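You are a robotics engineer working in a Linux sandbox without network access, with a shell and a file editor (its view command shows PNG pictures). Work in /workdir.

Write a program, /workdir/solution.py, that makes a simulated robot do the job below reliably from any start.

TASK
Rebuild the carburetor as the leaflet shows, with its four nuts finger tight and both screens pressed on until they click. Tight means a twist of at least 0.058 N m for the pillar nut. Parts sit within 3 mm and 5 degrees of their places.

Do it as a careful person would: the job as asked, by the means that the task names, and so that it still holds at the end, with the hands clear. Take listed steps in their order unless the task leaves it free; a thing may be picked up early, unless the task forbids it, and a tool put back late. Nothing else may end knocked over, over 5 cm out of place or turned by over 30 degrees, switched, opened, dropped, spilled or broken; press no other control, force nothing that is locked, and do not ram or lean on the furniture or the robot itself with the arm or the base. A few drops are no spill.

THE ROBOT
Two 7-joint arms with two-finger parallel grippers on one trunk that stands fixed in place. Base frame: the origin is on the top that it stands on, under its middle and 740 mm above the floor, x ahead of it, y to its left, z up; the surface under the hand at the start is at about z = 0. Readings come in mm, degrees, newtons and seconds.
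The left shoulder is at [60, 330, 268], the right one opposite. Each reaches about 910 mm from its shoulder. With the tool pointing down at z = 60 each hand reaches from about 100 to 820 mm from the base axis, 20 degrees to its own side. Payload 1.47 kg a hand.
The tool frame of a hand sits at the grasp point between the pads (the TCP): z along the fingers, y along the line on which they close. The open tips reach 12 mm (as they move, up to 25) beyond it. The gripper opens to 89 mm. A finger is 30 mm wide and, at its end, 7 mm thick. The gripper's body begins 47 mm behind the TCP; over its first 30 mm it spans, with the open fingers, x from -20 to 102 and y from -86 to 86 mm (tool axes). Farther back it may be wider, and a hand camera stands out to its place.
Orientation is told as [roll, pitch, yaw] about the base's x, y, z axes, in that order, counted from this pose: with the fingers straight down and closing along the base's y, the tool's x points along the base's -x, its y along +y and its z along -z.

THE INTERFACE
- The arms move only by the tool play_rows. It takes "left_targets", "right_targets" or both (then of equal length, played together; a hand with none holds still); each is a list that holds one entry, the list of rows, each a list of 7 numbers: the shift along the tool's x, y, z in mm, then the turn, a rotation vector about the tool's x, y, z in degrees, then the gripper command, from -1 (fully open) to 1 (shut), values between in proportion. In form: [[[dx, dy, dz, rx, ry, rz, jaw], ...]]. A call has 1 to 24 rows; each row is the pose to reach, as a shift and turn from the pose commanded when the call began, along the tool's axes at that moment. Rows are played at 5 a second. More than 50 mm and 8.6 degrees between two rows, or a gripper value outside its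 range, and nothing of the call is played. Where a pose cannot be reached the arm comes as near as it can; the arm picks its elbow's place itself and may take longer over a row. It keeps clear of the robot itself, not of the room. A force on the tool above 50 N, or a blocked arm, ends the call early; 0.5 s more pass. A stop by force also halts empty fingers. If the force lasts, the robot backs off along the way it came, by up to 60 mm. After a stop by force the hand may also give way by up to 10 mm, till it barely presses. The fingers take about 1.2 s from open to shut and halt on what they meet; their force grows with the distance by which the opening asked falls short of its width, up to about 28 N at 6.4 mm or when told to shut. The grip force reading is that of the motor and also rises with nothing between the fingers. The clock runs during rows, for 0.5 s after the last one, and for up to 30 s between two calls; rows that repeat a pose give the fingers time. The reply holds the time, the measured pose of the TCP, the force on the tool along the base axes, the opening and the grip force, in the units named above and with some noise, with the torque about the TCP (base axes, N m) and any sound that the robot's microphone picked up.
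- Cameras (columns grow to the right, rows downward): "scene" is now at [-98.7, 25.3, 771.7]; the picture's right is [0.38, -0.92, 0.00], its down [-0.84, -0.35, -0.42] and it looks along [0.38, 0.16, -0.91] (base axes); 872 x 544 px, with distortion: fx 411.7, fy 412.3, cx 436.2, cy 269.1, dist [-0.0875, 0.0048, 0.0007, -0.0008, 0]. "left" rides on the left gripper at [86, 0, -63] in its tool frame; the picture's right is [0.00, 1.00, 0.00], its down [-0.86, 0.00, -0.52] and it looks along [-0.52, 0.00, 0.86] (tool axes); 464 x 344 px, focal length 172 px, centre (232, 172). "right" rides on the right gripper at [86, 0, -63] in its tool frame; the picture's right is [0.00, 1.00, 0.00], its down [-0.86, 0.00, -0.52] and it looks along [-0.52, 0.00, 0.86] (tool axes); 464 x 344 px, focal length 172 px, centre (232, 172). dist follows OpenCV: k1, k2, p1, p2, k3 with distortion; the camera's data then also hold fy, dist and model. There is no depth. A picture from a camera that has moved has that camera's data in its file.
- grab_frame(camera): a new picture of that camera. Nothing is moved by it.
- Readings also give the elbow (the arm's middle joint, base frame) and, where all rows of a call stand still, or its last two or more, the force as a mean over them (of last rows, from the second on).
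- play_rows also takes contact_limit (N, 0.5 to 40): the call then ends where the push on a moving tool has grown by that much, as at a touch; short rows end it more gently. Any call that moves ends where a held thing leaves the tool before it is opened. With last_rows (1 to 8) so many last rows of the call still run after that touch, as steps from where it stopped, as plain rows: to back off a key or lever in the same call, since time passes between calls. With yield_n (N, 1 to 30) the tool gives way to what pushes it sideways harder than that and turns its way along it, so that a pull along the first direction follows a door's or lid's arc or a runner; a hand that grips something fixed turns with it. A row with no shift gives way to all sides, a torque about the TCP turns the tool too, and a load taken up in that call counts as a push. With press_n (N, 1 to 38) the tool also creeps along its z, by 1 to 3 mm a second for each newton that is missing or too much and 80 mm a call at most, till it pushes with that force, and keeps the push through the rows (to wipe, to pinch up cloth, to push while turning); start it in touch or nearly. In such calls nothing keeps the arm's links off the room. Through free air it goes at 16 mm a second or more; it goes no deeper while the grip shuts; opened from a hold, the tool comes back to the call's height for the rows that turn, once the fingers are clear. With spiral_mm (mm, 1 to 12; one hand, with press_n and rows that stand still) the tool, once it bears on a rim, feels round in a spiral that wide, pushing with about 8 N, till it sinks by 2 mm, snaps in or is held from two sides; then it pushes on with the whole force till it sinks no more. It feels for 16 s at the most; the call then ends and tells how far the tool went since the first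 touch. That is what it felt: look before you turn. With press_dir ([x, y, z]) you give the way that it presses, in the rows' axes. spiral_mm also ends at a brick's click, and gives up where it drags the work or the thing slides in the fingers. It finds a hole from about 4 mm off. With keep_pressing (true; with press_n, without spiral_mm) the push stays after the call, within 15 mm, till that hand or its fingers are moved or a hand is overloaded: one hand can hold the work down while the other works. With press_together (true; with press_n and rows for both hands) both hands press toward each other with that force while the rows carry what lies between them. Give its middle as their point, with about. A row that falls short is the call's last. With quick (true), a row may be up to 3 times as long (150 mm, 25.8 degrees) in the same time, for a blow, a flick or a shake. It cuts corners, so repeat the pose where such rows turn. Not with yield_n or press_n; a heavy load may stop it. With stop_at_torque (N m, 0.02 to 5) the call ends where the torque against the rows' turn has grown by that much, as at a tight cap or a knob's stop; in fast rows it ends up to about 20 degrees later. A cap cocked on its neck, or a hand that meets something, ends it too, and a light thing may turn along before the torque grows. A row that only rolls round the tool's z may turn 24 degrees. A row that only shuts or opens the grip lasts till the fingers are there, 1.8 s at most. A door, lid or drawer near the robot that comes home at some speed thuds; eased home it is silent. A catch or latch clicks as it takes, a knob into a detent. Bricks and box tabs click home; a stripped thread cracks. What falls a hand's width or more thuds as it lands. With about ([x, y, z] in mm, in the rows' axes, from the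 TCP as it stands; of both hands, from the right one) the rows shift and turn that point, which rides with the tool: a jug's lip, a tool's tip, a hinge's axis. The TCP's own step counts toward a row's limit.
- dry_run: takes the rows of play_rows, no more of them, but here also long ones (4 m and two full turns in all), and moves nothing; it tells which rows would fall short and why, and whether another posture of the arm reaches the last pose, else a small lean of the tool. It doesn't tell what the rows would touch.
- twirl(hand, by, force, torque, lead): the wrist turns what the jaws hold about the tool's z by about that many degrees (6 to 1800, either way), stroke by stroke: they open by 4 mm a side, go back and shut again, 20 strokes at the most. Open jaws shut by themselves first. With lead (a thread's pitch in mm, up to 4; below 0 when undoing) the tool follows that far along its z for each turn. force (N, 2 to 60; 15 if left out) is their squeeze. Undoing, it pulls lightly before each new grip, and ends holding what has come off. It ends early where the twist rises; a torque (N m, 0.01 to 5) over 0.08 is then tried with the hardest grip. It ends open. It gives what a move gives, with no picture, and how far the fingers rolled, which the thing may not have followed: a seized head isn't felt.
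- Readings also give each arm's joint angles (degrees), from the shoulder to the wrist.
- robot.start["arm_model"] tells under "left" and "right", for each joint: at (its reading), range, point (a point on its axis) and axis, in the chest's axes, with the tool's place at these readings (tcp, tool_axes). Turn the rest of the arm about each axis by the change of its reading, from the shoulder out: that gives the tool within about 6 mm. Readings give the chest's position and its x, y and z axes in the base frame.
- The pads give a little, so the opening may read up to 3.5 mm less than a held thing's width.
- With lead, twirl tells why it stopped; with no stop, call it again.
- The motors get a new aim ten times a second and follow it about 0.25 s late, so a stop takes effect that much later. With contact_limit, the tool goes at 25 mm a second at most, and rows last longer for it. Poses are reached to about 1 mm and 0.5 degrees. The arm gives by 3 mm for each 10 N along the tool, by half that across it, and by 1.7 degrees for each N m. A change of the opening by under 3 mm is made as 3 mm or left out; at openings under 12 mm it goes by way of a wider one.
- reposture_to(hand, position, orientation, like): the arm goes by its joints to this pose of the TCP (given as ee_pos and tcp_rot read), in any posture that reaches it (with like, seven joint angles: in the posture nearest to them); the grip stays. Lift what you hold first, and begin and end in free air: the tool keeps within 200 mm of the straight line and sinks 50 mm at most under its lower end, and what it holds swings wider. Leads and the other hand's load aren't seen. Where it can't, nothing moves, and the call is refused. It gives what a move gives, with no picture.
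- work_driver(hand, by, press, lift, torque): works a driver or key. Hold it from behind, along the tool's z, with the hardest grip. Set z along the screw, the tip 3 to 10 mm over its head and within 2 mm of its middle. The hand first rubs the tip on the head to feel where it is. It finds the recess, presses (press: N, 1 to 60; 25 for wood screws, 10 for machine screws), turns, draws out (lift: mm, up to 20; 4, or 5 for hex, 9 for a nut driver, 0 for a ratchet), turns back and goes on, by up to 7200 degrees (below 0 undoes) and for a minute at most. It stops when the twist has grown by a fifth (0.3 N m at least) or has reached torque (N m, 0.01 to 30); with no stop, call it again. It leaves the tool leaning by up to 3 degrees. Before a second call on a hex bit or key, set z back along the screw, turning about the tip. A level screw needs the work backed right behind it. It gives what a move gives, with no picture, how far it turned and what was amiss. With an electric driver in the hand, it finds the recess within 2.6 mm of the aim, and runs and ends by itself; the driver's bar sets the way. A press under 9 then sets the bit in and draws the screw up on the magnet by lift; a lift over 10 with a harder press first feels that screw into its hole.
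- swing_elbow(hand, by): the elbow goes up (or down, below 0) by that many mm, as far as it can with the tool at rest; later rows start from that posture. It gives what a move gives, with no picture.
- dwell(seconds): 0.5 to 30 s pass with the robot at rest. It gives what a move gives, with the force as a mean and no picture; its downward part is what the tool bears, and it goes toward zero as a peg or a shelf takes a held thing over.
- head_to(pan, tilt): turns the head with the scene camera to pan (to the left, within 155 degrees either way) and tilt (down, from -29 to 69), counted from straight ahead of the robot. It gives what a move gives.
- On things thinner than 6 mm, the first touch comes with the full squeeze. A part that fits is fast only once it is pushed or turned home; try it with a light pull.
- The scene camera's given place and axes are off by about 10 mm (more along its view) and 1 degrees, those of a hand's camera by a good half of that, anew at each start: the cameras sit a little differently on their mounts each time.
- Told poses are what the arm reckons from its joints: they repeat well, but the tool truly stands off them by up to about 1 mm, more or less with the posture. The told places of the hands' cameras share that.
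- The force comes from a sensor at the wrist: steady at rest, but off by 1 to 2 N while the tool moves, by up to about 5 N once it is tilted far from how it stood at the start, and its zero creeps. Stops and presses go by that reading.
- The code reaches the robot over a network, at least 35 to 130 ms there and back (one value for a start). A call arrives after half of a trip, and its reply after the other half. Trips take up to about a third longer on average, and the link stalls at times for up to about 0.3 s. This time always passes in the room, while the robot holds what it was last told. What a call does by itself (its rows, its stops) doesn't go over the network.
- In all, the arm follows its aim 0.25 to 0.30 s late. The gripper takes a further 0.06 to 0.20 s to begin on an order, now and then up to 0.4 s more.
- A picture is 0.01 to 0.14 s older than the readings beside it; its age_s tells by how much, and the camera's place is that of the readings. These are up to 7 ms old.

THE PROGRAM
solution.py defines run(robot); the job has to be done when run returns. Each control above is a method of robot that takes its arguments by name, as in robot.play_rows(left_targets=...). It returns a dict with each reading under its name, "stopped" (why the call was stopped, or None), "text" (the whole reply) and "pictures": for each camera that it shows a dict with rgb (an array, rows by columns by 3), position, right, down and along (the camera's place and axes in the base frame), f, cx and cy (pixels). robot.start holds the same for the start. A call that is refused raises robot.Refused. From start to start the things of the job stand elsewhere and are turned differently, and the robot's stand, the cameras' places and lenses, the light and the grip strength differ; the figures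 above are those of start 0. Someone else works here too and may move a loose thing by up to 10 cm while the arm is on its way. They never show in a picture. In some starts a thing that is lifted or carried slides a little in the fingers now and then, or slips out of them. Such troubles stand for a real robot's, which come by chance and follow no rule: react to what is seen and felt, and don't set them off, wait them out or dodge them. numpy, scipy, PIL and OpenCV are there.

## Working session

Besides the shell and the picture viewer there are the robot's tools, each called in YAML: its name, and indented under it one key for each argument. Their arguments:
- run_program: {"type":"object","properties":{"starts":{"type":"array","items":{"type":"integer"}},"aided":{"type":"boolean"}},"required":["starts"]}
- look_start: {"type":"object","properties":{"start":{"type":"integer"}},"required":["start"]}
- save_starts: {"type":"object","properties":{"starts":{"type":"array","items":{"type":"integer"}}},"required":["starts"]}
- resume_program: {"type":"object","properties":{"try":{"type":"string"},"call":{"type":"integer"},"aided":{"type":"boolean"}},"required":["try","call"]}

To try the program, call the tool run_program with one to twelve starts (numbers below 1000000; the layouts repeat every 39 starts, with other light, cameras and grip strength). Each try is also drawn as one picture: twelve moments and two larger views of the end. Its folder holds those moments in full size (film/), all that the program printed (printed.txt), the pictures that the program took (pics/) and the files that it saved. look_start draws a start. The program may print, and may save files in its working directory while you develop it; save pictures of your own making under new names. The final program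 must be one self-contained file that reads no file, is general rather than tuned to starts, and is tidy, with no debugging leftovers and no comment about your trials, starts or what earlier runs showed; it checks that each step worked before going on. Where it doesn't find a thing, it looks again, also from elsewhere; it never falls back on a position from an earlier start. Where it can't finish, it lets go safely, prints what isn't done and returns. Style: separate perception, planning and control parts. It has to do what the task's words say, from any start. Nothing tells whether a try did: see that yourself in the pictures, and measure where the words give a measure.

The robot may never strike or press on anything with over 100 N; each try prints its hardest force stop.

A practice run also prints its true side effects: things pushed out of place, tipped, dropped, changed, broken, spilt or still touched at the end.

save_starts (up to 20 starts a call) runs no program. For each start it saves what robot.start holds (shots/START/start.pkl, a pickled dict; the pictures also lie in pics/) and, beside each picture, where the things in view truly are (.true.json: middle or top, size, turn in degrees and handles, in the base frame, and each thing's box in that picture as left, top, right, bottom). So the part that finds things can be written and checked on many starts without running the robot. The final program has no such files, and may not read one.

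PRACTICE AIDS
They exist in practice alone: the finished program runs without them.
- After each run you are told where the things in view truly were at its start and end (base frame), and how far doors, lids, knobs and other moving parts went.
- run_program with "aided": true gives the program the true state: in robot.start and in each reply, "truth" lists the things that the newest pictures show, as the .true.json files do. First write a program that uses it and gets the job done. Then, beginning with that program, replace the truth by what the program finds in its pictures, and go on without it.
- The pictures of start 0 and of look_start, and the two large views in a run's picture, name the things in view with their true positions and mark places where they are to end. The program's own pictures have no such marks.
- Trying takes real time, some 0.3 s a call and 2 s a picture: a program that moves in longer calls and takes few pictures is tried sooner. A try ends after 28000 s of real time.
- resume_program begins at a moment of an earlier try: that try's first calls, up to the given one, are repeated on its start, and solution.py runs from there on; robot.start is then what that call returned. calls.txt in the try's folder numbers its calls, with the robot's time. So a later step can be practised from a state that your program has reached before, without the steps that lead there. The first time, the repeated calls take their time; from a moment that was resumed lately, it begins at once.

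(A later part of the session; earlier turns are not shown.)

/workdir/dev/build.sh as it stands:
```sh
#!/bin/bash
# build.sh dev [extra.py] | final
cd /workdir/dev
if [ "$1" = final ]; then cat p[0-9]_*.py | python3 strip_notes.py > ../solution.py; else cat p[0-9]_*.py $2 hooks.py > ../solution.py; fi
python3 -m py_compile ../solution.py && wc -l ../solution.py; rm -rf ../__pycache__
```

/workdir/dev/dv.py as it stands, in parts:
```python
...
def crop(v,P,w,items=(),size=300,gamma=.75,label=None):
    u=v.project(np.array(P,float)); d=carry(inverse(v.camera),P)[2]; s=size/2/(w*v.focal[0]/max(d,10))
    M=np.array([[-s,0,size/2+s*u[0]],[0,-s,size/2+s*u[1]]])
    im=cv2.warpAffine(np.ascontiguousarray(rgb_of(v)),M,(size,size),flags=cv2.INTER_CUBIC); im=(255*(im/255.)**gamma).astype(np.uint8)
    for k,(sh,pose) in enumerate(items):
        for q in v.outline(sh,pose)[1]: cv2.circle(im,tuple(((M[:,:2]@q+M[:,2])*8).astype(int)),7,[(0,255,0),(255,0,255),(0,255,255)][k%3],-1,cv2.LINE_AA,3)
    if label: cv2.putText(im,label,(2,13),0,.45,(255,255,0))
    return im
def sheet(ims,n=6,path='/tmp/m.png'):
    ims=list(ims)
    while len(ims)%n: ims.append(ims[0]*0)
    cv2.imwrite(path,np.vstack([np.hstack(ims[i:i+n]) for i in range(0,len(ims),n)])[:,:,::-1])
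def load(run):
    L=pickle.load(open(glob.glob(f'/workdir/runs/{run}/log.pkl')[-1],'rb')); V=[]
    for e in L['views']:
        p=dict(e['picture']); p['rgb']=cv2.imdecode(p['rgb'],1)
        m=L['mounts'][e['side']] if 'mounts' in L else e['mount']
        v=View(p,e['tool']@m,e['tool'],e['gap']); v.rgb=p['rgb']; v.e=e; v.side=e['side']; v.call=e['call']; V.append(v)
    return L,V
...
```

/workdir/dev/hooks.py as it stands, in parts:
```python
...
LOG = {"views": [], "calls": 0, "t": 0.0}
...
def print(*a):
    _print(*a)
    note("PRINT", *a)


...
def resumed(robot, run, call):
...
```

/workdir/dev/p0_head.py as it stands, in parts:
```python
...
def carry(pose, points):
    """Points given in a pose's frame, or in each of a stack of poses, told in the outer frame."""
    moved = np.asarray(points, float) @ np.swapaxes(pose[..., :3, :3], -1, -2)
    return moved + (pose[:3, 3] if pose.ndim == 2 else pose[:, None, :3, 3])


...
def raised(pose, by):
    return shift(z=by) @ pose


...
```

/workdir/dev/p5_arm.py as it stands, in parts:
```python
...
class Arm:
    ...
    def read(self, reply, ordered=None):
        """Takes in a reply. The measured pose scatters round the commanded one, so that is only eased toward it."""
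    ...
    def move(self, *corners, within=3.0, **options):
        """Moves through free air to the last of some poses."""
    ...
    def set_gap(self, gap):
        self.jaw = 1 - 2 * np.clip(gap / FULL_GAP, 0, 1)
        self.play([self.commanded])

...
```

View /tmp/m.png

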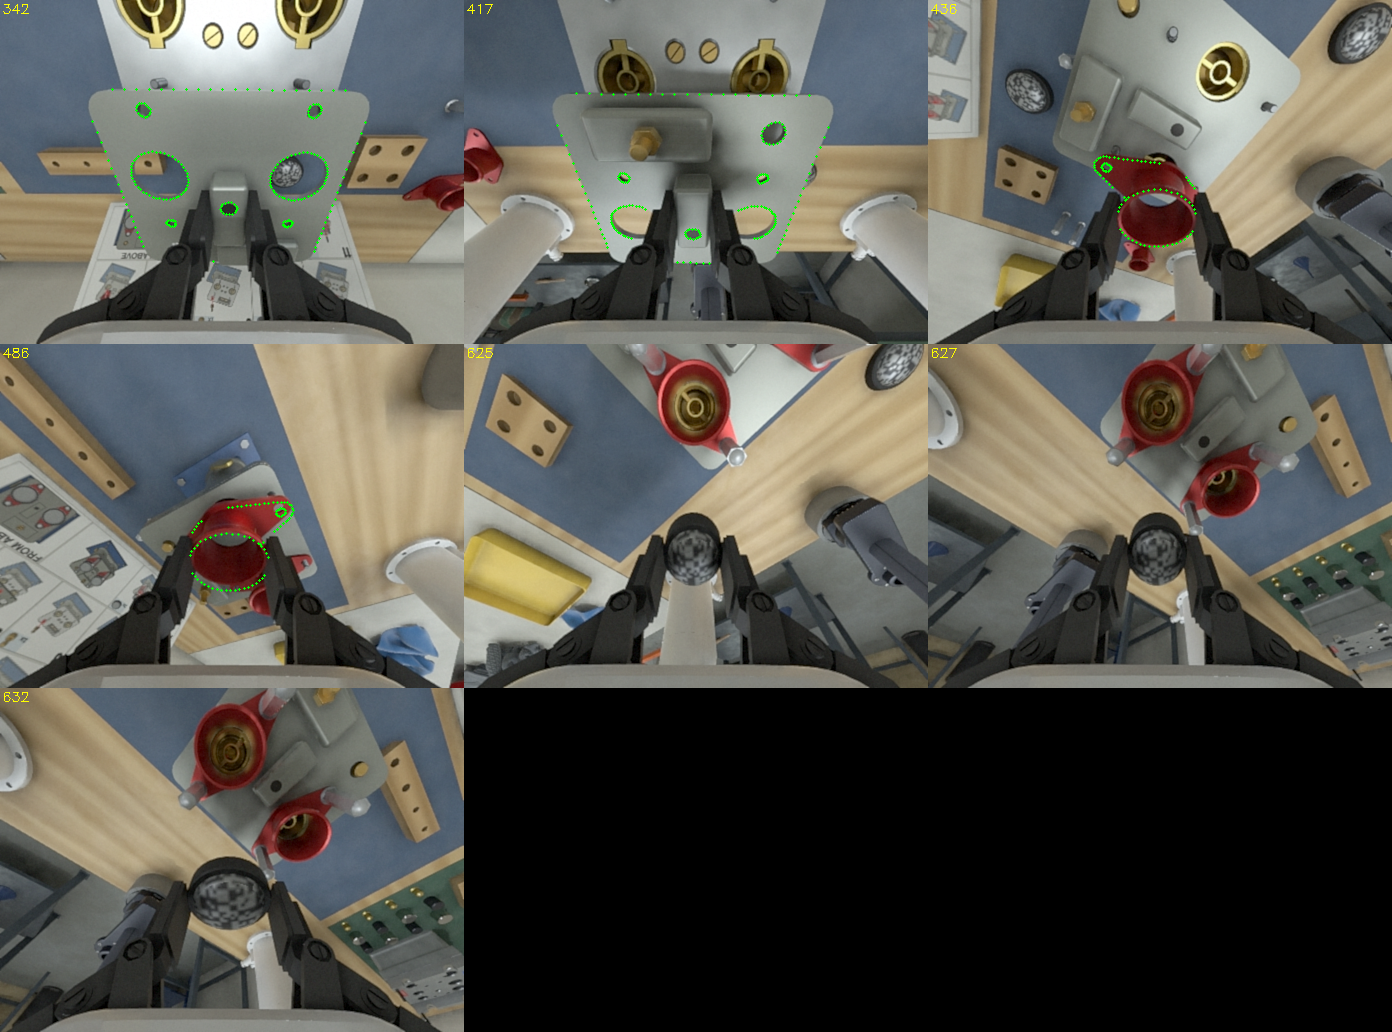

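```bash
cd /workdir; sed -n 618,626p runs/033_start2/calls.txt | cut -c1-300; for r in runs/022_* runs/033_*; do awk -v r=${r#runs/} '/PLAN/{p=$4" "$5; l=$0; sub(/.*lean/,"lean",l); l=substr(l,1,11)} /put down/{print r,p,l,$0}' $r/notes.txt | cut -c1-120; done; echo; for r in runs/022_* runs/033_*; do awk -v r=${r#runs/} '/PLAN/{p=$4" "$5} /in hand/{ if ($7-$5>0.1 || $5<0.25) print r,p,$0}' $r/notes.txt | cut -c1-120; done; grep -v "dry run" runs/033_start6/notes.txt | cut -c1-170 | awk '/PLAN cover/{f=1} /PLAN trumpet/{f=0} f'
```

```text
618 1733.5 s play_rows
619 1734.8 s play_rows
620 1736.6 s play_rows
621 1740.2 s play_rows
622 1741.3 s play_rows
623 1743.3 s play_rows
624 1747.6 s play_rows
625 1747.7 s grab_frame
626 1751.6 s play_rows
022_start0 choke tube lean 14 14  [100 210s]  put down [-0.13 -0.78 -0.51] [0.1 0.6 0.6]
022_start0 choke tube lean 0 0 le [167 323s]  put down [-0.27 -0.6   3.57] [ 0.1  0.5 -0.3]
022_start0 booster venturi lean 42 42  [233 429s]  put down [ 0.41  0.64 -0.16] [-0.4 -0.2  0.3]
022_start0 float [ lean 28 28  [330 603s]  put down [0.4  0.33 0.64] [-0.4  0.1  0.9]
022_start0 pump spring lean 14 14  [358 655s]  put down [ 0.33  0.19 -0.1 ] [-0.1 -0.2  1. ]
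022_start0 trumpet [241. lean 14 14  [442 797s]  put down [ 0.22  0.39 -1.42] [0.2 0.9 0.8]
022_start0 pillar nut lean 70 70  [545 1231s]  put down [-0.17 -0.64 -1.16] [0.  0.6 0.9]
022_start0 pillar nut lean 28 28  [597 1451s]  put down [ 0.32 -0.09 -0.37] [0.5 0.5 0.8]
022_start1 choke tube lean 14 14  [70 152s]  put down [-0.12  0.71 -0.46] [-0.9  0.1  0.7]
022_start1 choke tube lean 14 14  [129 291s]  put down [-0.21 -0.09  0.1 ] [-0.2  0.2  0.2]
022_start1 idle jet lean 28 28  [250 504s]  put down [ 0.05  0.42 -0.91] [ 0.2 -0.3  0.5]
022_start1 float [383. lean 14 14  [278 559s]  put down [-0.04  0.08 -0.03] [-0.3 -0.2  0.2]
022_start1 pump plunger lean 28 28  [322 636s]  put down [-0.17  0.23 -0.66] [-0.3  0.   0.1]
022_start1 pillar nut lean 28 28  [465 1200s]  put down [ 0.17 -0.15 -1.17] [0.  0.3 0.7]
022_start1 pillar nut lean 28 28  [510 1413s]  put down [-0.25 -0.24 -0.78] [0.  0.1 0.3]
022_start1 screen [ lean 28 28  [586 1693s]  put down [ 0.32  0.71 -0.43] [-0.4  0.   0. ]
022_start10 idle jet lean 14 14  [210 394s]  put down [0.65 0.49 0.09] [ 0.3 -0.3  0.6]
022_start10 trumpet [175. lean 28 28  [328 602s]  put down [-0.19 -0.03  0.14] [ 0.3 -1.3  1.1]
022_start11 booster venturi lean 42 42  [122 220s]  put down [ 0.26 -0.11 -0.05] [1.  0.8 1.6]
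022_start11 float [115. lean 28 28  [226 384s]  put down [0.07 0.51 0.18] [0.6 0.4 1.8]
022_start11 trumpet [468. lean 0 0 le [395 670s]  put down [ 2.54 -0.18  4.64] [-0.6  0.   0.2]
022_start11 pillar nut lean 0 0 le [509 1304s]  put down [ 0.13  0.51 -0.05] [0.  0.8 0.5]
022_start11 screen [303. lean 14 14  [558 1514s]  put down [-0.02  0.08 -0.46] [ 0.1  0.7 -0.3]
022_start11 screen [362. lean 14 14  [592 1579s]  put down [ 0.42  0.28 -0.94] [-0.6  0.3  0.5]
022_start13 booster venturi lean 28 28  [134 274s]  put down [0.06 0.11 0.9 ] [-0.1  0.2 -0.2]
022_start13 idle jet lean 14 14  [216 433s]  put down [ 0.17 -0.1   0.  ] [-0.1  0.8  0.6]
022_start13 pillar nut lean 28 28  [406 1068s]  put down [ 0.14 -0.28  0.01] [ 0.   0.7 -0.3]
022_start13 pillar nut lean 14 14  [510 1532s]  put down [-0.22 -0.1  -0.95] [-0.2  1.3  0.6]
022_start16 booster venturi lean 14 14  [115 246s]  put down [ 0.11  0.35 -0.11] [-0.4 -0.4 -0.1]
022_start16 idle jet lean 14 14  [200 389s]  put down [ 0.09 -0.11 -0.43] [ 0.2  0.6 -0.3]
022_start16 pillar nut lean 14 14  [439 1575s]  put down [ 0.43 -0.32 -0.09] [0.2 0.  0.6]
022_start18 choke tube lean 42 42  [81 165s]  put down [ 0.13 -0.87 -1.24] [ 0.  -1.9  3.6]
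022_start18 booster venturi lean 14 14  [126 244s]  put down [-0.02 -0.17 -0.51] [ 0.1 -0.7  1.1]
022_start18 idle jet lean 70 70  [207 386s]  put down [ 0.27 -0.36 -0.61] [ 0.3 -2.3  5.1]
022_start18 float [554. lean 42 42  [257 462s]  put down [ 0.48 -0.29 -0.14] [ 0.2  2.8 -1.2]
022_start5 choke tube lean 28 28  [106 213s]  put down [ 0.08 -0.12 -0.83] [0.5 0.  0.2]
022_start5 idle jet lean 28 28  [249 474s]  put down [ 0.38 -0.07 -0.38] [0.4 0.2 1.6]
022_start5 pillar nut lean 28 28  [452 1131s]  put down [-0.21 -0.15  0.35] [0.1 0.3 0.8]
022_start5 pillar nut lean 37 54  [535 1429s]  put down [ 0.08 -0.19 -2.91] [-0.8  0.8  0.5]
033_start12 choke tube lean 14 14  [101 214s]  put down [-0.12 -0.23 -0.1 ] [-0.5 -0.2  0.7]
033_start12 trumpet [142. lean 28 28  [360 646s]  put down [-0.17 -0.01 -0.46] [-0.2 -0.5  1.6]
033_start12 pillar nut lean 0 0 le [593 1368s]  put down [-0.45 -0.22 -0.  ] [-0.4 -0.1  1.6]
033_start12 pillar nut lean 0 0 le [608 1397s]  put down [ 0.19 -0.5  -0.1 ] [-0.6 -0.1  1.1]
033_start12 pillar nut lean 0 0 le [623 1424s]  put down [ 0.22 -0.41 -0.1 ] [-0.2  0.   1.6]
033_start12 pillar nut lean 0 0 le [641 1456s]  put down [ 0.66 -0.74  0.  ] [-0.7  0.4  1.2]
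033_start12 pillar nut lean 0 0 le [656 1487s]  put down [0.53 0.24 0.6 ] [-0.4  0.7  1.3]
033_start12 pillar nut lean 0 0 le [671 1516s]  put down [ 0.32 -0.12 -0.3 ] [-0.5  0.2  1.4]
033_start14 choke tube lean 28 28  [123 278s]  put down [0.   0.27 0.08] [-0.5  0.3  0.4]
033_start14 idle jet lean 14 14  [254 526s]  put down [-0.1   0.52  0.  ] [0.2 0.2 1.4]
033_start14 pump spring lean 14 14  [301 609s]  put down [ 0.69  0.73 -0.1 ] [0.  0.4 1.2]
033_start14 cover [256. lean 28 28  [356 715s]  put down [-0.18 -0.06 -0.2 ] [ 1.3 -0.9 -2.7]
033_start15 booster venturi lean 42 42  [119 224s]  put down [ 0.44 -0.4  -0.1 ] [-0.1  0.6  0. ]
033_start15 idle jet lean 14 14  [201 365s]  put down [ 0.31 -0.15  0.1 ] [0.3 0.5 0. ]
033_start15 pump spring lean 14 14  [246 442s]  put down [ 0.15 -0.2   0.63] [-0.5  0.5  0.1]
033_start15 trumpet [630. lean 14 14  [383 662s]  put down [ 0.77  0.73 -0.68] [-0.3  0.4 -0.6]
033_start17 choke tube lean 28 28  [83 161s]  put down [-0.08 -0.34  0.2 ] [ 0.1  0.4 -0.1]
033_start17 screen [439. lean 42 42  [453 1411s]  put down [-0.33  0.04 -0.6 ] [ 0.5 -0.3 -1. ]
033_start17 screen [451. lean 14 14  [487 1481s]  put down [ 0.19  0.12 -0.19] [0.6 0.  0.1]
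033_start19 pump spring lean 14 14  [246 460s]  put down [0.09 0.13 1.02] [-0.1  0.1  0.4]
033_start19 pump plunger lean 14 14  [279 522s]  put down [0.12 0.29 0.1 ] [-0.1  0.1  0.5]
033_start19 cover [211. lean 28 28  [331 636s]  put down [-0.46  0.33 14.35] [ 0.2  0.8 -5. ]
033_start19 trumpet [202. lean 28 28  [378 723s]  put down [-0.13  0.14 -0.3 ] [-0.3  0.5 -1.4]
033_start2 choke tube lean 28 28  [91 188s]  put down [ 0.23  0.01 -0.34] [-0.2  0.4  0.1]
033_start2 float [220. lean 14 14  [253 488s]  put down [-0.03  0.2   0.02] [-1.   0.3  0.5]
033_start2 cover [219. lean 14 14  [329 623s]  put down [-0.2   0.07  5.41] [ 0.   0.  -2.3]
033_start2 cover [ lean 0 0 le [403 755s]  put down [-0.27 -0.06  5.14] [ 0.2 -0.6 -2.9]
033_start2 trumpet [191. lean 28 28  [473 895s]  put down [ 1.71 -1.06 14.12] [ 0.8 -0.7  0.9]
033_start2 pillar nut lean 28 28  [585 1535s]  put down [0.99 0.44 0.  ] [ 1.2 -0.8  1.1]
033_start3 idle jet lean 14 14  [244 399s]  put down [ 0.18 -0.47 -0.2 ] [0.2 0.5 1.4]
033_start3 cover [248. lean 28 28  [353 594s]  put down [-0.88  0.28 -0.1 ] [-0.1 -0.2 -3.6]
033_start3 pillar nut lean 28 28  [519 1325s]  put down [ 0.45 -0.07  0.15] [-0.2  0.6  0.5]
033_start4 idle jet lean 14 14  [227 461s]  put down [ 0.38 -0.21  0.  ] [ 0.6 -0.3  0.6]
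033_start4 pillar nut lean 14 14  [371 726s]  put down [0.61 0.43 0.28] [-0.1  0.1  0.3]
033_start4 pillar nut lean 28 28  [408 941s]  put down [-0.6   0.16 -0.04] [ 0.4 -0.1  0.5]
033_start4 pillar nut lean 28 28  [444 1153s]  put down [ 0.32  0.   -0.08] [ 0.1 -0.1  0.9]
033_start4 pillar nut lean 28 28  [485 1373s]  put down [ 0.24  0.31 -0.02] [0.3 0.3 0.9]
033_start6 booster venturi lean 14 14  [135 260s]  put down [-0.06  0.11  0.1 ] [0.4 0.3 1. ]
033_start6 float [ lean 28 28  [237 431s]  put down [ 0.38 -0.83 -0.1 ] [ 0.  -0.2  2.3]
033_start6 cover [149. lean 28 28  [337 602s]  put down [0.49 0.26 0.77] [-0.4  0.7 -3.4]
033_start6 cover [182. lean 0 0 le [373 666s]  put down [ 1.07 -0.15  9.48] [-0.2  0.3 -3.1]
033_start7 choke tube lean 14 14  [97 220s]  put down [ 0.39 -0.04  0.2 ] [-0.9 -0.1  0.1]
033_start7 booster venturi lean 14 14  [181 416s]  put down [-0.22  0.14  0.36] [-0.3 -0.7 -0.1]
033_start7 float [ lean 28 28  [316 669s]  put down [ 0.35 -0.17  0.  ] [0.5 0.  0.1]
033_start7 trumpet [245. lean 14 14  [549 1102s]  put down [-0.28 -0.01 -0.31] [0.7 1.  1.1]
033_start7 pillar nut lean 42 42  [705 1677s]  put down [ 0.09 -0.35 -0.01] [0.2 2.8 2.7]
033_start7 pillar nut lean 55 36  [850 2178s]  put down [0.03 0.1  1.35] [-0.8  3.   2.1]
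033_start8 choke tube lean 14 14  [92 184s]  put down [-0.06 -0.43  0.  ] [-0.1  0.   0.3]
033_start8 booster venturi lean 14 14  [151 287s]  put down [-0.1   0.1  -0.08] [-0.3  0.3  0.6]
033_start8 float [ lean 14 14  [254 494s]  put down [0.39 0.77 0.2 ] [-0.4  0.3  1.1]
033_start8 pump spring lean 14 14  [282 548s]  put down [ 0.3   0.43 -0.05] [-0.4  0.6  1. ]
033_start8 cover [274. lean 14 14  [403 727s]  put down [-0.2   0.53  0.29] [-0.1  0.6 -3.5]
033_start8 pillar nut lean 42 42  [558 1467s]  put down [ 0.01  0.49 -0.07] [-0.9  0.6 -0.1]
033_start8 screen [448. lean 42 42  [646 1784s]  put down [-0.28  0.23 -0.6 ] [ 0.6 -0.3  0.2]
033_start9 choke tube lean 14 14  [100 190s]  put down [0.24 0.1  0.1 ] [-0.2  0.1  0.4]
033_start9 booster venturi lean 28 28  [151 280s]  put down [ 0.7 -0.4  0. ] [ 0.2 -0.3  0.7]
033_start9 idle jet lean 28 28  [217 403s]  put down [-0.21  0.07  0.31] [ 0.1 -0.6  0.9]
033_start9 idle jet lean 28 28  [246 457s]  put down [0.59 0.08 0.09] [ 0.6 -0.7  1.5]
033_start9 pump plunger lean 14 14  [406 739s]  put down [0.07 0.37 0.42] [-0.4  0.2  1.1]
033_start9 trumpet [193. lean 28 28  [474 860s]  put down [0.04 0.25 0.2 ] [0.2 0.8 0. ]

033_start14 idle jet [233 476s]   in hand 0.22 -0.0 0.22
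033_start15 cover [155. [307 548s]   in hand 0.11 -3.5 0.72
033_start17 idle jet [212 372s]   in hand 0.21 -1.0 0.23
033_start19 idle jet [210 391s]   in hand 0.17 -0.0 0.17
033_start19 screen [159. [531 1587s]   in hand 0.23 -3.5 0.39
033_start19 screen [122. [554 1630s]   in hand 0.24 -1.0 0.29
033_start2 emulsion tube [155 300s]   in hand 0.22 -0.0 0.22
033_start2 pump spring [281 534s]   in hand 0.19 -2.0 0.21
033_start2 trumpet [446. [486 917s]   in hand 0.26 -6.5 0.8
033_start3 idle jet [273 452s]   in hand 0.18 -0.0 0.18
033_start4 idle jet [239 482s]   in hand 0.07 -0.0 0.07
033_start4 trumpet [385. [333 647s]   in hand 0.16 -7.5 0.85
033_start4 pillar nut [497 1394s]   in hand 0.46 -2.5 0.56
033_start4 screen [491. [548 1626s]   in hand 0.31 -10.0 0.42
033_start6 idle jet [219 394s]   in hand 0.18 -2.0 0.31
033_start6 trumpet [367. [440 774s]   in hand 0.18 -6.5 0.83
033_start6 pillar nut [660 1576s]   in hand 0.29 -2.0 0.5
033_start7 float [ [327 688s]   in hand 0.62 -3.5 0.85
033_start7 pump spring [463 953s]   in hand 0.13 -1.5 0.2
033_start7 pillar nut [617 1351s]   in hand 0.37 -2.5 0.49
033_start9 idle jet [228 421s]   in hand 0.15 -0.0 0.15
[297 525s] PLAN cover [146. 475.] left 8.83 1.57 lean 42 42 lead [ 0.  0. 24.] gap 35 to [195.  19.   0.] [ 78. -55. -49. 152. -40.  75.  56.]
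[300 530s]  seen [-0.69 -0.82  0.26] -0.11 0.88
[303 535s]  gripped 22.0 27.7 [0.5 0.2 1.9] [-0.48 -0.4  -0.03]
[305 539s] PRINT Setback: the cover slipped out of the fingers.
[305 539s] SETBACK [129.9 474.  131. ] 0.0
[312 553s]   suspects cover [(np.float64(0.92), array([129., 476.])), (np.float64(0.4), array([128., 386.])), (np.float64(0.38), array([129., 566.])), (np.float64(0.27), 
[319 567s]   recognise cover [128.65 476.11] 3 [(np.float64(0.91), 0)]
[319 567s] FOUND cover [128.78 476.37  16.77] 0 0.91
[324 567s] PLAN cover [149. 476.] left 10.05 2.12 lean 28 28 lead [ 0.  0. 28.] gap 35 to [180.  25.   0.] [-18. -67. -63. 171. -59.  71. 154.]
[327 573s]  seen [-0.01 -0.71  0.  ] 0.12 0.91
[330 578s]  gripped 22.0 28.3 [ 0.6 -0.4  1.1] [ 0.01 -0.09 -0.12]
[337 602s]  put down [0.49 0.26 0.77] [-0.4  0.7 -3.4]
[340 605s] PLAN cover [180.  25.] left 2.53 0.0 lean 0 0 lead [ 0.  0. 27.] gap 35.0 to [255. 275. 118.] [ 54.  -1.  26. 145. -27.  56. 144.]
[343 609s]  seen [ 0.48 -0.41  0.  ] -0.08 0.94
[346 614s]  gripped 22.0 27.8 [-0.5  0.  -0.1] [-0.18 -0.05 -0.4 ]
[347 616s] PRINT Setback: the cover slipped out of the fingers.
[347 616s] SETBACK [195.9  38.6  61.1] 0.0
[354 626s]   suspects cover [(np.float64(0.94), array([196.,  37.])), (np.float64(0.36), array([259., -27.])), (np.float64(0.32), array([133., 102.])), (np.float64(0.3), 
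[358 634s]   recognise cover [195.65  37.48] 2 [(np.float64(0.95), 0)]
[358 634s] FOUND cover [195.63  37.6   16.82] 0 0.95
[359 634s] PLAN cover [182.  23.] left 2.53 0.0 lean 0 0 lead [ 0.  0. 27.] gap 35.0 to [255. 275. 118.] [ 63.  -6.  14. 150.   2.  36. 121.]
[362 638s]  seen [0.17 0.09 0.  ] -0.08 0.94
[365 642s]  gripped 22.0 28.0 [-0.4 -0.1 -0.1] [-0.03 -0.37  0.28]
[368 653s] PRINT Setback: the left hand met something on its way down.
[368 653s] SETBACK [180.6 274.8 349. ] 22.0
[373 666s]  put down [ 1.07 -0.15  9.48] [-0.2  0.3 -3.1]
[376 668s] PLAN cover [196.  39.] left 4.32 0.16 lean 0 0 lead [ 0.  0. 27.] gap 35.0 to [255. 275. 118.] [105. -14. -40. 154. -15.  37. -13.]
[380 678s]  seen [0.65 0.28 0.  ] 0.18 0.94
[383 683s]  gripped 22.0 28.5 [-0.7  0.7  3. ] [ 0.01  0.05 -0.3 ]
[387 695s]   in hand 0.81 -0.0 0.81
[387 695s]  held [-0.43 -0.1  -0.14] 22.0
[387 695s]  site [ 0.81 -0.62  0.07] 0.91
[390 702s]  lowered False [0. 0.] [-0.43  0.21 11.47] [-0.3  0.2 -3.5]
[391 705s]  lowered True [0. 0.] [-0.03  0.05 -0.03] [-0.4  0.2 -2.6]
[394 708s]   seated [ 0.29 -0.16  0.05] -0.07 0.7
[394 708s]  cover offset [ 0.31 -0.17  0.02] -0.05
[401 715s] UNWIND left [ 40.4 -61.  -62.3 105.3 -53.3 105.2 -57.1] [-54.49  -7.77  -9.77 110.2   -1.24  77.47 -99.  ]
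```

```bash
cd /workdir; for r in runs/019_* runs/02[0-2]_* runs/033_*; do awk -v r=${r#runs/} '/ gripped/{t=$2; gsub(/[^0-9]/,"",t)} /PLAN/{p=$0; sub(/.*PLAN/,"",p); p=substr(p,1,32)} /slipped/{s=1;u=$2; gsub(/[^0-9]/,"",u)} /SETBACK/{if(s) print r,p,"dt",u-t,$0; s=0} /FOUND/{print "       ",$0}' $r/notes.txt | grep -A1 SETBACK | grep -v '^--' | cut -c1-140; done
cat > dev/x2.py <<'E'


def run(robot):
    f = resumed(robot, "022_start16", 496)
    arm = f.crew.working
    for gap in (69, 51.5, 45, 30, 69, 51.5, 20, 0, 51.5):
        arm.set_gap(gap)
        out = [LOG["reply"][arm.side + "_gripper_force"]]
        for dz in (5, -5, 0):
            arm.move(raised(arm.commanded, dz))
            out.append(LOG["reply"][arm.side + "_gripper_force"])
        print(gap, arm.gap, out, list(LOG["reply"].get("pictures", {})))
E
cd dev; ./build.sh dev x2.py
```

```text
019_start4  booster venturi [ 506. -261.] r dt 1 [136 255s] SETBACK the booster venturi slipped out of the fingers
020_start4  pillar nut [346. 365.] left 0.3 dt 4 [380 652s] SETBACK [379.4 247.2 117.3] 0.0
        [392 674s] FOUND pillar nut [370.36 305.8   24.67] 0 0.53
022_start10  pillar nut [301. 343.] left 1.1 dt 3 [381 838s] SETBACK [345.5 283.7 118.5] 0.0
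        [393 859s] FOUND pillar nut [309.65 333.17  24.77] 0 0.74
022_start5  booster venturi [ 318. -297.] l dt 2 [131 251s] SETBACK [ 317.6 -297.    61. ] 4.3
        [145 285s] FOUND booster venturi [ 320.31 -298.07   11.53] 0 0.84
022_start5  cover [268. 258.] left 4.98 1.3 dt 3 [328 604s] SETBACK [288.3 258.5 124.7] 0.0
        [341 630s] FOUND cover [287.51 255.36  16.67] 0 0.95
022_start5  pillar nut [320. 465.] left 0.3 dt 4 [462 1147s] SETBACK [347.3 285.8 117.9] 0.0
        [474 1170s] FOUND pillar nut [350.43 342.15  24.82] 0 0.61
033_start2  float [164. -18.] right 7.15 0. dt 4 [224 420s] SETBACK [262.8  28.6 187.1] 0.0
        [244 465s] FOUND float [220.33  14.29  16.54] 0 0.88
033_start2  screen [484. 114.] left 0.33 0. dt 6 [622 1741s] SETBACK [305.3  70.1 212.4] 52.5
033_start4  booster venturi [112.  36.] rig dt 5 [127 249s] SETBACK [112.2  36.2 255.7] 14.8
        [144 297s] FOUND booster venturi [111.91  34.39  11.15] 0 0.92
033_start6  booster venturi [403. 270.] lef dt 2 [112 207s] SETBACK [405.3 267.8  65.5] 5.2
        [124 233s] FOUND booster venturi [398.67 264.41  11.5 ] 0 0.86
033_start6  cover [146. 475.] left 8.83 1.5 dt 4 [305 539s] SETBACK [129.9 474.  131. ] 0.0
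        [319 567s] FOUND cover [128.78 476.37  16.77] 0 0.91
033_start6  cover [180.  25.] left 2.53 0.0 dt 2 [347 616s] SETBACK [195.9  38.6  61.1] 0.0
        [358 634s] FOUND cover [195.63  37.6   16.82] 0 0.95
033_start6  pillar nut [ 68. 578.] left 3.9 dt 3 [518 1186s] SETBACK [ 95.3 584.  118.6] 0.0
        [622 1356s] FOUND pillar nut [ 66.41 578.72  24.47] 0 0.48
033_start7  booster venturi [150. -58.] lef dt 6 [152 327s] SETBACK [206.8 -75.8 183.7] 1.9
        [169 368s] FOUND booster venturi [184.57 -27.86  12.11] 0 0.83
033_start7  idle jet [ 180. -114.] left 14. dt 6 [269 579s] SETBACK [ 314.3 -209.2   56.3] 0.0
        [284 613s] FOUND idle jet [ 319.15 -208.99   13.78] 0 0.71
033_start7  pillar nut [271. 219.] left 6.6 dt 4 [807 2077s] SETBACK [327.6 224.6 102.8] 0.0
        [819 2098s] FOUND pillar nut [277.29 221.68   6.82] 88 0.58
033_start8  screen [452. 123.] left 6.34 3. dt 2 [619 1726s] SETBACK [448.6 125.4  61.4] 51.3
        [636 1759s] FOUND screen [447.97 111.07  10.1 ] 0 0.71
2436 ../solution.py
```

resume_program:
  try: "022_start16"
  call: 496

```text
start 16: the program ran to its end; ended at 1987 s after 37 calls; force stops 0; side effects: none; picture: runs/034_start16/film.png
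truly, at the start (base frame, mm): choke tube middle [278.0, 194.0, 13.0], turned -68.0 degrees; choke tube middle [53.0, 94.0, 13.0], turned 164.0 degrees; booster venturi middle [301.0, 72.0, 12.0], turned 105.0 degrees; booster venturi middle [373.0, 450.0, 12.0], turned -128.0 degrees; emulsion tube middle [480.0, 221.0, 28.0], turned -83.0 degrees; emulsion tube middle [486.0, 175.0, 28.0], turned -74.0 degrees; idle jet middle [398.0, 127.0, 14.0], turned -1.0 degrees; fuel float middle [380.0, -24.0, 17.0], turned 6.0 degrees; pump spring middle [221.0, 23.0, 10.0], turned 22.0 degrees; pump plunger middle [103.0, 85.0, 18.0], turned -27.0 degrees; carburetor cover middle [210.0, 520.0, 17.0], turned 132.0 degrees; air trumpet middle [269.0, 718.0, 18.0], turned 36.0 degrees; air trumpet middle [452.0, 658.0, 18.0], turned -88.0 degrees; pillar nut middle [351.0, 643.0, 25.0], turned -128.0 degrees; pillar nut middle [418.0, 248.0, 25.0], turned 118.0 degrees; pillar nut middle [375.0, 551.0, 25.0], turned 153.0 degrees
truly, at the end (base frame, mm): booster venturi middle [305.0, 280.0, 105.0], turned -90.0 degrees; pump plunger middle [377.0, 281.0, 112.0], turned 49.0 degrees; carburetor cover middle [325.0, 325.0, 135.0], turned -90.0 degrees; air trumpet middle [305.0, 280.0, 142.0], turned -90.0 degrees; air trumpet middle [305.0, 370.0, 142.0], turned -89.0 degrees; pillar nut middle [347.0, 370.0, 153.0], turned -159.0 degrees; pillar nut middle [263.0, 280.0, 153.0], turned 80.0 degrees; pillar nut middle [263.0, 370.0, 153.0], turned 142.0 degrees; pillar nut middle [347.0, 280.0, 153.0], turned -159.0 degrees; gauze screen middle [172.0, 315.0, 12.0], turned 5.0 degrees; gauze screen middle [305.0, 370.0, 165.0], turned -94.0 degrees; bearing bridge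 middle [330.0, -720.0, 10.0], turned -88.0 degrees; bearing bridge middle [330.0, -775.0, 10.0], turned -92.0 degrees; nut block middle [465.0, 560.0, 8.0], turned -90.0 degrees; camshaft rest middle [365.0, -617.0, 17.0], turned 0.0 degrees; leaflet middle [639.0, 373.0, 133.0], turned -88.0 degrees
69 68.6 [0.0, 0.0, 0.1, 0.0] []
51.5 52.1 [0.1, 0.1, 0.0, 0.1] []
45 44.9 [0.0, 0.0, 0.0, 0.1] []
30 30.0 [0.0, 0.1, 0.1, 0.1] []
69 68.6 [0.1, 0.1, 0.1, 0.1] []
51.5 52.1 [0.1, 0.0, 0.0, 0.1] []
20 20.1 [0.0, 0.1, 0.1, 0.1] []
0 0.0 [22.1, 23.3, 22.5, 22.6] []
51.5 52.1 [0.0, 0.1, 0.0, 0.1] []
```

```bash
cd /workdir; for s in 15 19; do echo == $s; grep -v "dry run" runs/033_start$s/notes.txt | cut -c1-200 | grep -B4 -A3 "fell short"; done; for s in 6 8 14 15; do echo == $s; grep -v "dry run" runs/033_start$s/notes.txt | cut -c1-160 | grep -B2 -A5 "isn't where"; done; grep -v "dry run" runs/033_start6/notes.txt | cut -c1-200 | awk '/^\[518/{f=1} /^\[626/{f=0} f'
```

```text
== 15
[369 628s]  seen [0.67 0.07 1.73] -0.02 0.67
[372 634s]  closing again 50.2
[373 635s]  gripped 50.2 28.2 [ 0.1  0.4 -0.6] [-0.33 -0.37  0.13]
[376 642s] short [  -1.6    0.3 -130.2] [-0.13  0.18  0.05] [-37.8  57.8 -14.3  22.   25.5  96.1 111.1]
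[376 642s] PRINT Setback: the left arm fell short of its aim.
[376 642s] SETBACK [623.9 740.5 285.7] 50.2
[378 645s] short [  -1.2    -0.3  -120.78] [ 0.04 -0.13  0.02] [-40.3  58.1  -3.   19.5  15.8  96.9 113.2]
[378 645s] PRINT Setback: the left arm fell short of its aim.
[378 645s] SETBACK [622.  739.  295.2] 50.2
[383 662s]  put down [ 0.77  0.73 -0.68] [-0.3  0.4 -0.6]
[386 665s] PLAN trumpet [320. 741.] left 0.38 0.0 lean 0 0 lead [ 0.  0. 28.] gap 61.5 to [304. 380. 124.] [ -86.    9.   30.  134.  -26.   28. -124.]
== 19
[11 24s] calibrated left 5 0.95 [304.91  75.3 ] -0.02 15
[34 59s] short [-54.4   54.61   0.9 ] [-0.29 -0.11 40.4 ] [175.3 -68.2 -89.2  79.9 -68.8  94.1 -63.5]
[34 59s] PRINT Setback: the left arm fell short of its aim.
[53 91s] calibrated right 5 0.95 [305.94  75.02] -0.1 6
[65 111s] found 22
[68 111s] PLAN choke tube [483. 107.] right 4.65 0.1 lean 0 0 lead [ 0.  0. 28.] gap 50.5 to [306. 120. 106.] [  83.  -42.  -10.  159.   -8.   63. -101.]
== 6
[676 1749s] PLAN screen [335.   1.] left 0.31 0.0 lean 0 0 lead [ 0.  0. 32.] gap 69.0 to [255. 320. 153.] [ 14. -67.  13. 162.  13.  85.  11.]
[679 1755s]  seen [ 5.69 -2.8   0.  ] 0.0 0.05
[679 1755s] PRINT Setback: the screen isn't where it was.
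[679 1755s] SETBACK [334.8   0.6  59. ] 68.8
[687 1770s]   suspects screen [(np.float64(0.83), array([391., -31.])), (np.float64(0.23), array([379., -38.]))]
[691 1775s]   recognise screen [391.13 -31.05] 2 [(np.float64(0.75), 0)]
[691 1775s] FOUND screen [390.82 -31.63  10.35] 0 0.75
[692 1775s] PLAN screen [391. -32.] left 0.3 0.0 lean 0 0 lead [ 0.  0. 32.] gap 69.0 to [255. 320. 153.] [  6.  28.  54. 119. -31.  48.  79.]
== 8
[375 664s] PLAN cover [336. 328.] left 8.54 0.73 lean 14 14 lead [ 0.  0. 28.] gap 35 to [ 316. -135.    0.] [-59.  -8.  -6. 110.  -1.  78. 101.]
[378 673s]  seen [-2.7  -0.63  0.  ] 6.1 0.04
[378 673s] PRINT Setback: the cover isn't where it was.
[378 673s] SETBACK [321.5 324.   64.2] 34.7
[386 688s]   suspects cover [(np.float64(0.95), array([255., 369.])), (np.float64(0.5), array([230., 455.])), (np.float64(0.36), array([278., 282.])), (np.float
[391 700s]   recognise cover [254.56 368.68] 2 [(np.float64(0.96), 0)]
[391 700s] FOUND cover [254.53 368.8   16.79] 0 0.96
[392 700s] PLAN cover [274. 374.] left 5.93 0.82 lean 14 14 lead [ 0.  0. 28.] gap 35 to [ 310. -150.    0.] [-12. -30.  21. 170.  16.  40.  84.]
== 14
[91 188s] PLAN choke tube [469. 109.] right 4.61 0.0 lean 0 0 lead [ 0.  0. 28.] gap 50.5 to [305. 179. 106.] [ 88.  42. -33.  70.  22.  74.  57.]
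[94 195s]  seen [2.51 4.7  0.9 ] 0.0 0.04
[94 195s] PRINT Setback: the choke tube isn't where it was.
[94 195s] SETBACK [468.1 108.6  63.1] 50.8
[105 222s]   suspects choke tube [(np.float64(0.73), array([414., 169.]))]
[111 241s]   recognise choke tube [414.44 169.28] 2 [(np.float64(0.54), 0), (np.float64(0.36), 90), (np.float64(0.33), 90)]
[111 241s] FOUND choke tube [414.4  167.64  12.48] 0 0.54
[112 241s] PLAN choke tube [414. 168.] right 4.52 1.48 lean 28 28 lead [14. -0. 27.] gap 50.5 to [395.  14.   0.] [  52.   35.   -6.   93.    4.   53. -136.]
== 15
[524 1487s] PLAN screen [289. 199.] left 0.43 0.14 lean 0 0 lead [ 0.  0. 32.] gap 69.0 to [305. 470. 153.] [ 11. -62. -18. 160. -17.  81. -41.]
[527 1496s]  seen [-2.87 -3.83  0.  ] 0.0 0.06
[527 1496s] PRINT Setback: the screen isn't where it was.
[527 1496s] SETBACK [289.3 199.8  58.5] 69.6
[535 1509s]   suspects screen [(np.float64(0.83), array([288., 254.])), (np.float64(0.26), array([281., 240.]))]
[539 1516s]   recognise screen [287.94 254.48] 2 [(np.float64(0.78), 0)]
[539 1516s] FOUND screen [287.95 254.15   9.93] 0 0.78
[540 1516s] PLAN screen [442. 543.] left 0.71 0.24 lean 0 0 lead [ 0.  0. 32.] gap 69.0 to [305. 470. 153.] [ 23. -44.  23. 176.  21.  47.  70.]
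[518 1186s] PRINT Setback: the pillar nut slipped out of the fingers.
[518 1186s] SETBACK [ 95.3 584.  118.6] 0.0
[526 1202s]   suspects pillar nut [(np.float64(0.55), array([ 67., 578.])), (np.float64(0.37), array([185., 664.])), (np.float64(0.34), array([212., 664.])), (np.float64(0.33), array([152., 642.])), (
[530 1211s]   recognise pillar nut [ 67.3  577.96] 2 [(np.float64(0.48), 0), (np.float64(0.12), 88), (np.float64(0.16), 88)]
[534 1219s]   recognise pillar nut [184.72 663.95] 2 [(np.float64(0.02), 0), (np.float64(0.19), 88), (np.float64(0.2), 88)]
[538 1225s]   recognise pillar nut [211.53 663.6 ] 2 [(np.float64(0.02), 0), (np.float64(0.16), 88), (np.float64(0.16), 88)]
[558 1251s]   suspects pillar nut [(np.float64(0.45), array([ 67., 578.])), (np.float64(0.39), array([212., 766.])), (np.float64(0.35), array([366., 512.])), (np.float64(0.3), array([ 47., 844.])), (n
[562 1261s]   recognise pillar nut [211.86 766.42] 2 [(np.float64(0.36), 88), (np.float64(0.37), 88)]
[566 1267s]   recognise pillar nut [365.61 512.01] 2 [(np.float64(0.11), 0), (np.float64(0.38), 88), (np.float64(0.38), 88)]
[570 1274s]   recognise pillar nut [ 47.03 843.85] 2 [(np.float64(0.01), 0), (np.float64(0.27), 88), (np.float64(0.25), 88)]
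[610 1330s]   suspects pillar nut [(np.float64(0.41), array([ 67., 578.])), (np.float64(0.35), array([430., 559.])), (np.float64(0.31), array([383., 764.])), (np.float64(0.21), array([423.,  22.])), (
[614 1342s]   recognise pillar nut [430.09 559.01] 2 [(np.float64(0.0), 0), (np.float64(0.22), 88), (np.float64(0.2), 88)]
[618 1347s]   recognise pillar nut [382.62 764.02] 2 [(np.float64(0.3), 88), (np.float64(0.3), 88)]
[622 1356s]   recognise pillar nut [423.08  21.64] 2 []
[622 1356s] FOUND pillar nut [ 66.41 578.72  24.47] 0 0.48
[623 1356s] PLAN pillar nut [ 66. 579.] left 3.95 0.48 lean 0 0 lead [ 0.  0. 28.] gap 25.0 to [213. 320. 134.] [ 67.  14. -16. 126.   6.  41.  91.]
[625 1362s]  seen [ 0.83 -0.65  0.03] 5.55 0.56
[628 1368s]  gripped 12.0 27.5 [ 0.4  0.2 -0.1] [ 0.06 -0.37 -0.73]
[632 1378s]   in hand 0.44 -0.5 0.44
[632 1378s]  held [ 0.11  0.09 -0.01] 12.0
[632 1378s]  site [ 0.21 -0.04  0.13] 0.46
[635 1382s]  lowered False [0. 0.] [ 0.26 -0.07 15.88] [-1.2 -0.2  4.3]
[636 1431s]   twirl fingers rolled: 720.0 | strokes: 6
[636 1431s]  after twirl [ 0.64 -0.01  1.95] -0.22 18.9 [  3.  -75.6   0.6 170.5   0.6  85.    2.9]
[638 1481s]   twirl fingers rolled: 720.0 | strokes: 6
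[638 1481s]  after twirl [-0.06 -0.31 -2.35] -0.22 18.9 [  0.1 -75.3   3.3 170.9   3.   84.8   0.5]
[640 1531s]   twirl fingers rolled: 720.0 | strokes: 6
[640 1531s]  after twirl [ 1.24 -0.31 -3.35] -1.22 18.9 [ -0.2 -74.1   3.8 170.7   3.2  84.3  -0.6]
[642 1544s]   twirl fingers rolled: 1.0 | strokes: 2 | stopped: the twist at the wrist rose to the torque asked for
[642 1544s]  after twirl [-0.06 -0.11 -2.65] -9.72 18.9 [  2.4 -74.6   1.8 170.8   1.2  84.7  -6.9]
[644 1546s]   seated [ 0.1  -0.52 -0.85] 0.0 0.28
[646 1549s]  nut proud -1.1 [-0.4  0.4  1. ]
[648 1551s] PLAN pillar nut [327. 392.] left 6.47 3.15 lean 0 0 lead [ 0.  0. 28.] gap 25.0 to [213. 230. 134.] [  2. -73.   2. 164.   1.  89.  -7.]
[652 1561s]  seen [-0.51 -0.97  0.45] 2.78 0.69
[655 1566s]  gripped 12.0 28.1 [0.2 0.2 0. ] [-0.3   0.16 -0.23]
[660 1576s]   in hand 0.29 -2.0 0.5
[660 1576s]  held [-0.19  0.04  1.95] 12.0
[660 1576s]  site [0.53 0.08 0.2 ] 0.47
[663 1581s]  lowered True [0. 0.] [-1.28 -0.13 13.76] [-3.3  0.9  2. ]
[664 1621s]   twirl fingers rolled: 720.0 | strokes: 5
[664 1621s]  after twirl [ 0.6 -0.3 -1.8] 179.6 18.9 [  61.1  -70.3  -22.5  167.   -21.4   82.3 -124.1]
[666 1671s]   twirl fingers rolled: 720.0 | strokes: 5
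[666 1671s]  after twirl [ 0.3  0.  -3.2] 179.1 18.9 [  60.9  -70.8  -22.9  167.4  -21.6   82.  -124.6]
[668 1729s]   twirl fingers rolled: 720.0 | strokes: 6
[668 1729s]  after twirl [ 0.3  0.3 -3.2] -1.0 18.9 [ 12.7 -68.2  16.5 167.8  16.2  79.9  15.3]
[670 1742s]   twirl fingers rolled: 2.0 | strokes: 2 | stopped: the twist at the wrist rose to the torque asked for
[670 1742s]  after twirl [ 0.4  0.1 -2.3] -7.4 18.9 [ 14.5 -67.5  15.1 167.7  14.6  79.5  10.6]
[672 1744s]   seated [ 0.23 -0.03 -0.74] 0.0 0.51
[674 1747s]  nut proud -1.2 [0.  0.4 0.1]
[676 1749s] PLAN screen [335.   1.] left 0.31 0.0 lean 0 0 lead [ 0.  0. 32.] gap 69.0 to [255. 320. 153.] [ 14. -67.  13. 162.  13.  85.  11.]
[679 1755s]  seen [ 5.69 -2.8   0.  ] 0.0 0.05
[679 1755s] PRINT Setback: the screen isn't where it was.
[679 1755s] SETBACK [334.8   0.6  59. ] 68.8
[687 1770s]   suspects screen [(np.float64(0.83), array([391., -31.])), (np.float64(0.23), array([379., -38.]))]
[691 1775s]   recognise screen [391.13 -31.05] 2 [(np.float64(0.75), 0)]
[691 1775s] FOUND screen [390.82 -31.63  10.35] 0 0.75
[692 1775s] PLAN screen [391. -32.] left 0.3 0.0 lean 0 0 lead [ 0.  0. 32.] gap 69.0 to [255. 320. 153.] [  6.  28.  54. 119. -31.  48.  79.]
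[695 1781s]  seen [0.07 0.66 0.15] 0.0 0.66
[698 1787s]  gripped 50.4 2.5 [-0.4  0.3  1. ] [ 0.41 -0.03  0.9 ]
[702 1795s]   in hand 0.32 -1.0 0.33
[702 1795s]  held [-0.04  0.24  0.  ] 50.4
[702 1795s]  site [ 0.26  0.38 -0.3 ] 0.32
[705 1801s]  lowered False [0. 0.] [-0.42 -0.09 39.3 ] [ 0.2  0.7 -0.5]
[706 1804s]  lowered True [0. 0.] [-0.12 -0.59 34.8 ] [-0.6 -0.6  0.3]
[709 1806s]   seated [-1.09 -0.14  0.44] 0.0 0.65
[711 1811s]  touched 58.45
[713 1816s]  pressed True 56.75 [-6.6 -1.8 23.3] snap
[715 1817s] PLAN screen [572. 594.] left 2.83 2.2 lean 0 0 lead [ 0.  0. 32.] gap 69.0 to [255. 230. 153.] [-126.   77.  146.  160.  -33.   93.   43.]
[719 1843s]  seen [1.13 0.43 0.44] 0.0 0.75
[722 1848s]  gripped 50.1 3.7 [0.  0.5 1.1] [-0.21  0.22  0.9 ]
[729 1869s]   in hand 0.37 -0.5 0.38
[729 1869s]  held [-0.46  0.06 -0.02] 50.1
[729 1869s]  site [ 1.1  -0.07  0.06] 0.3
[732 1875s]  lowered False [0. 0.] [ 0.12  0.3  39.96] [ 0.1  0.6 -0.8]
[733 1877s]  lowered True [0. 0.] [-1.07  0.05 34.56] [-2.1 -1.6 -1.1]
[736 1880s]   seated [-1.08  0.04  0.43] 0.0 0.66
[738 1884s]  touched 58.45
[740 1888s]  pressed True 56.64 [-8.3  2.9 21.5] snap
[741 1889s] PRINT The carburetor is rebuilt.
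[742 1894s] real 3372.24 cpu 106.44 wall 11:39:39
```

```bash
cd /workdir/dev; cat > /tmp/a.py <<'E'
exec(open('dv.py').read())
L,V=load('033_start7')
ims=[]
for v in V:
    if v.call in (636,643,802,842,855) or 834<v.call<839 or 864<v.call<868:
        P={636:(492,271,25),643:None,802:(290,204,6),842:(306,248,6),855:(335,205,10)}.get(v.call,(306,248,6) if v.call<840 else (345,199,6))
        if P is None: P=carry(v.tool,(0,0,35))
        ims.append(crop(v,P,45,label=str(v.call),size=330))
sheet(ims,4)
E
python3 - < /tmp/a.py
```

```text
(no output)
```

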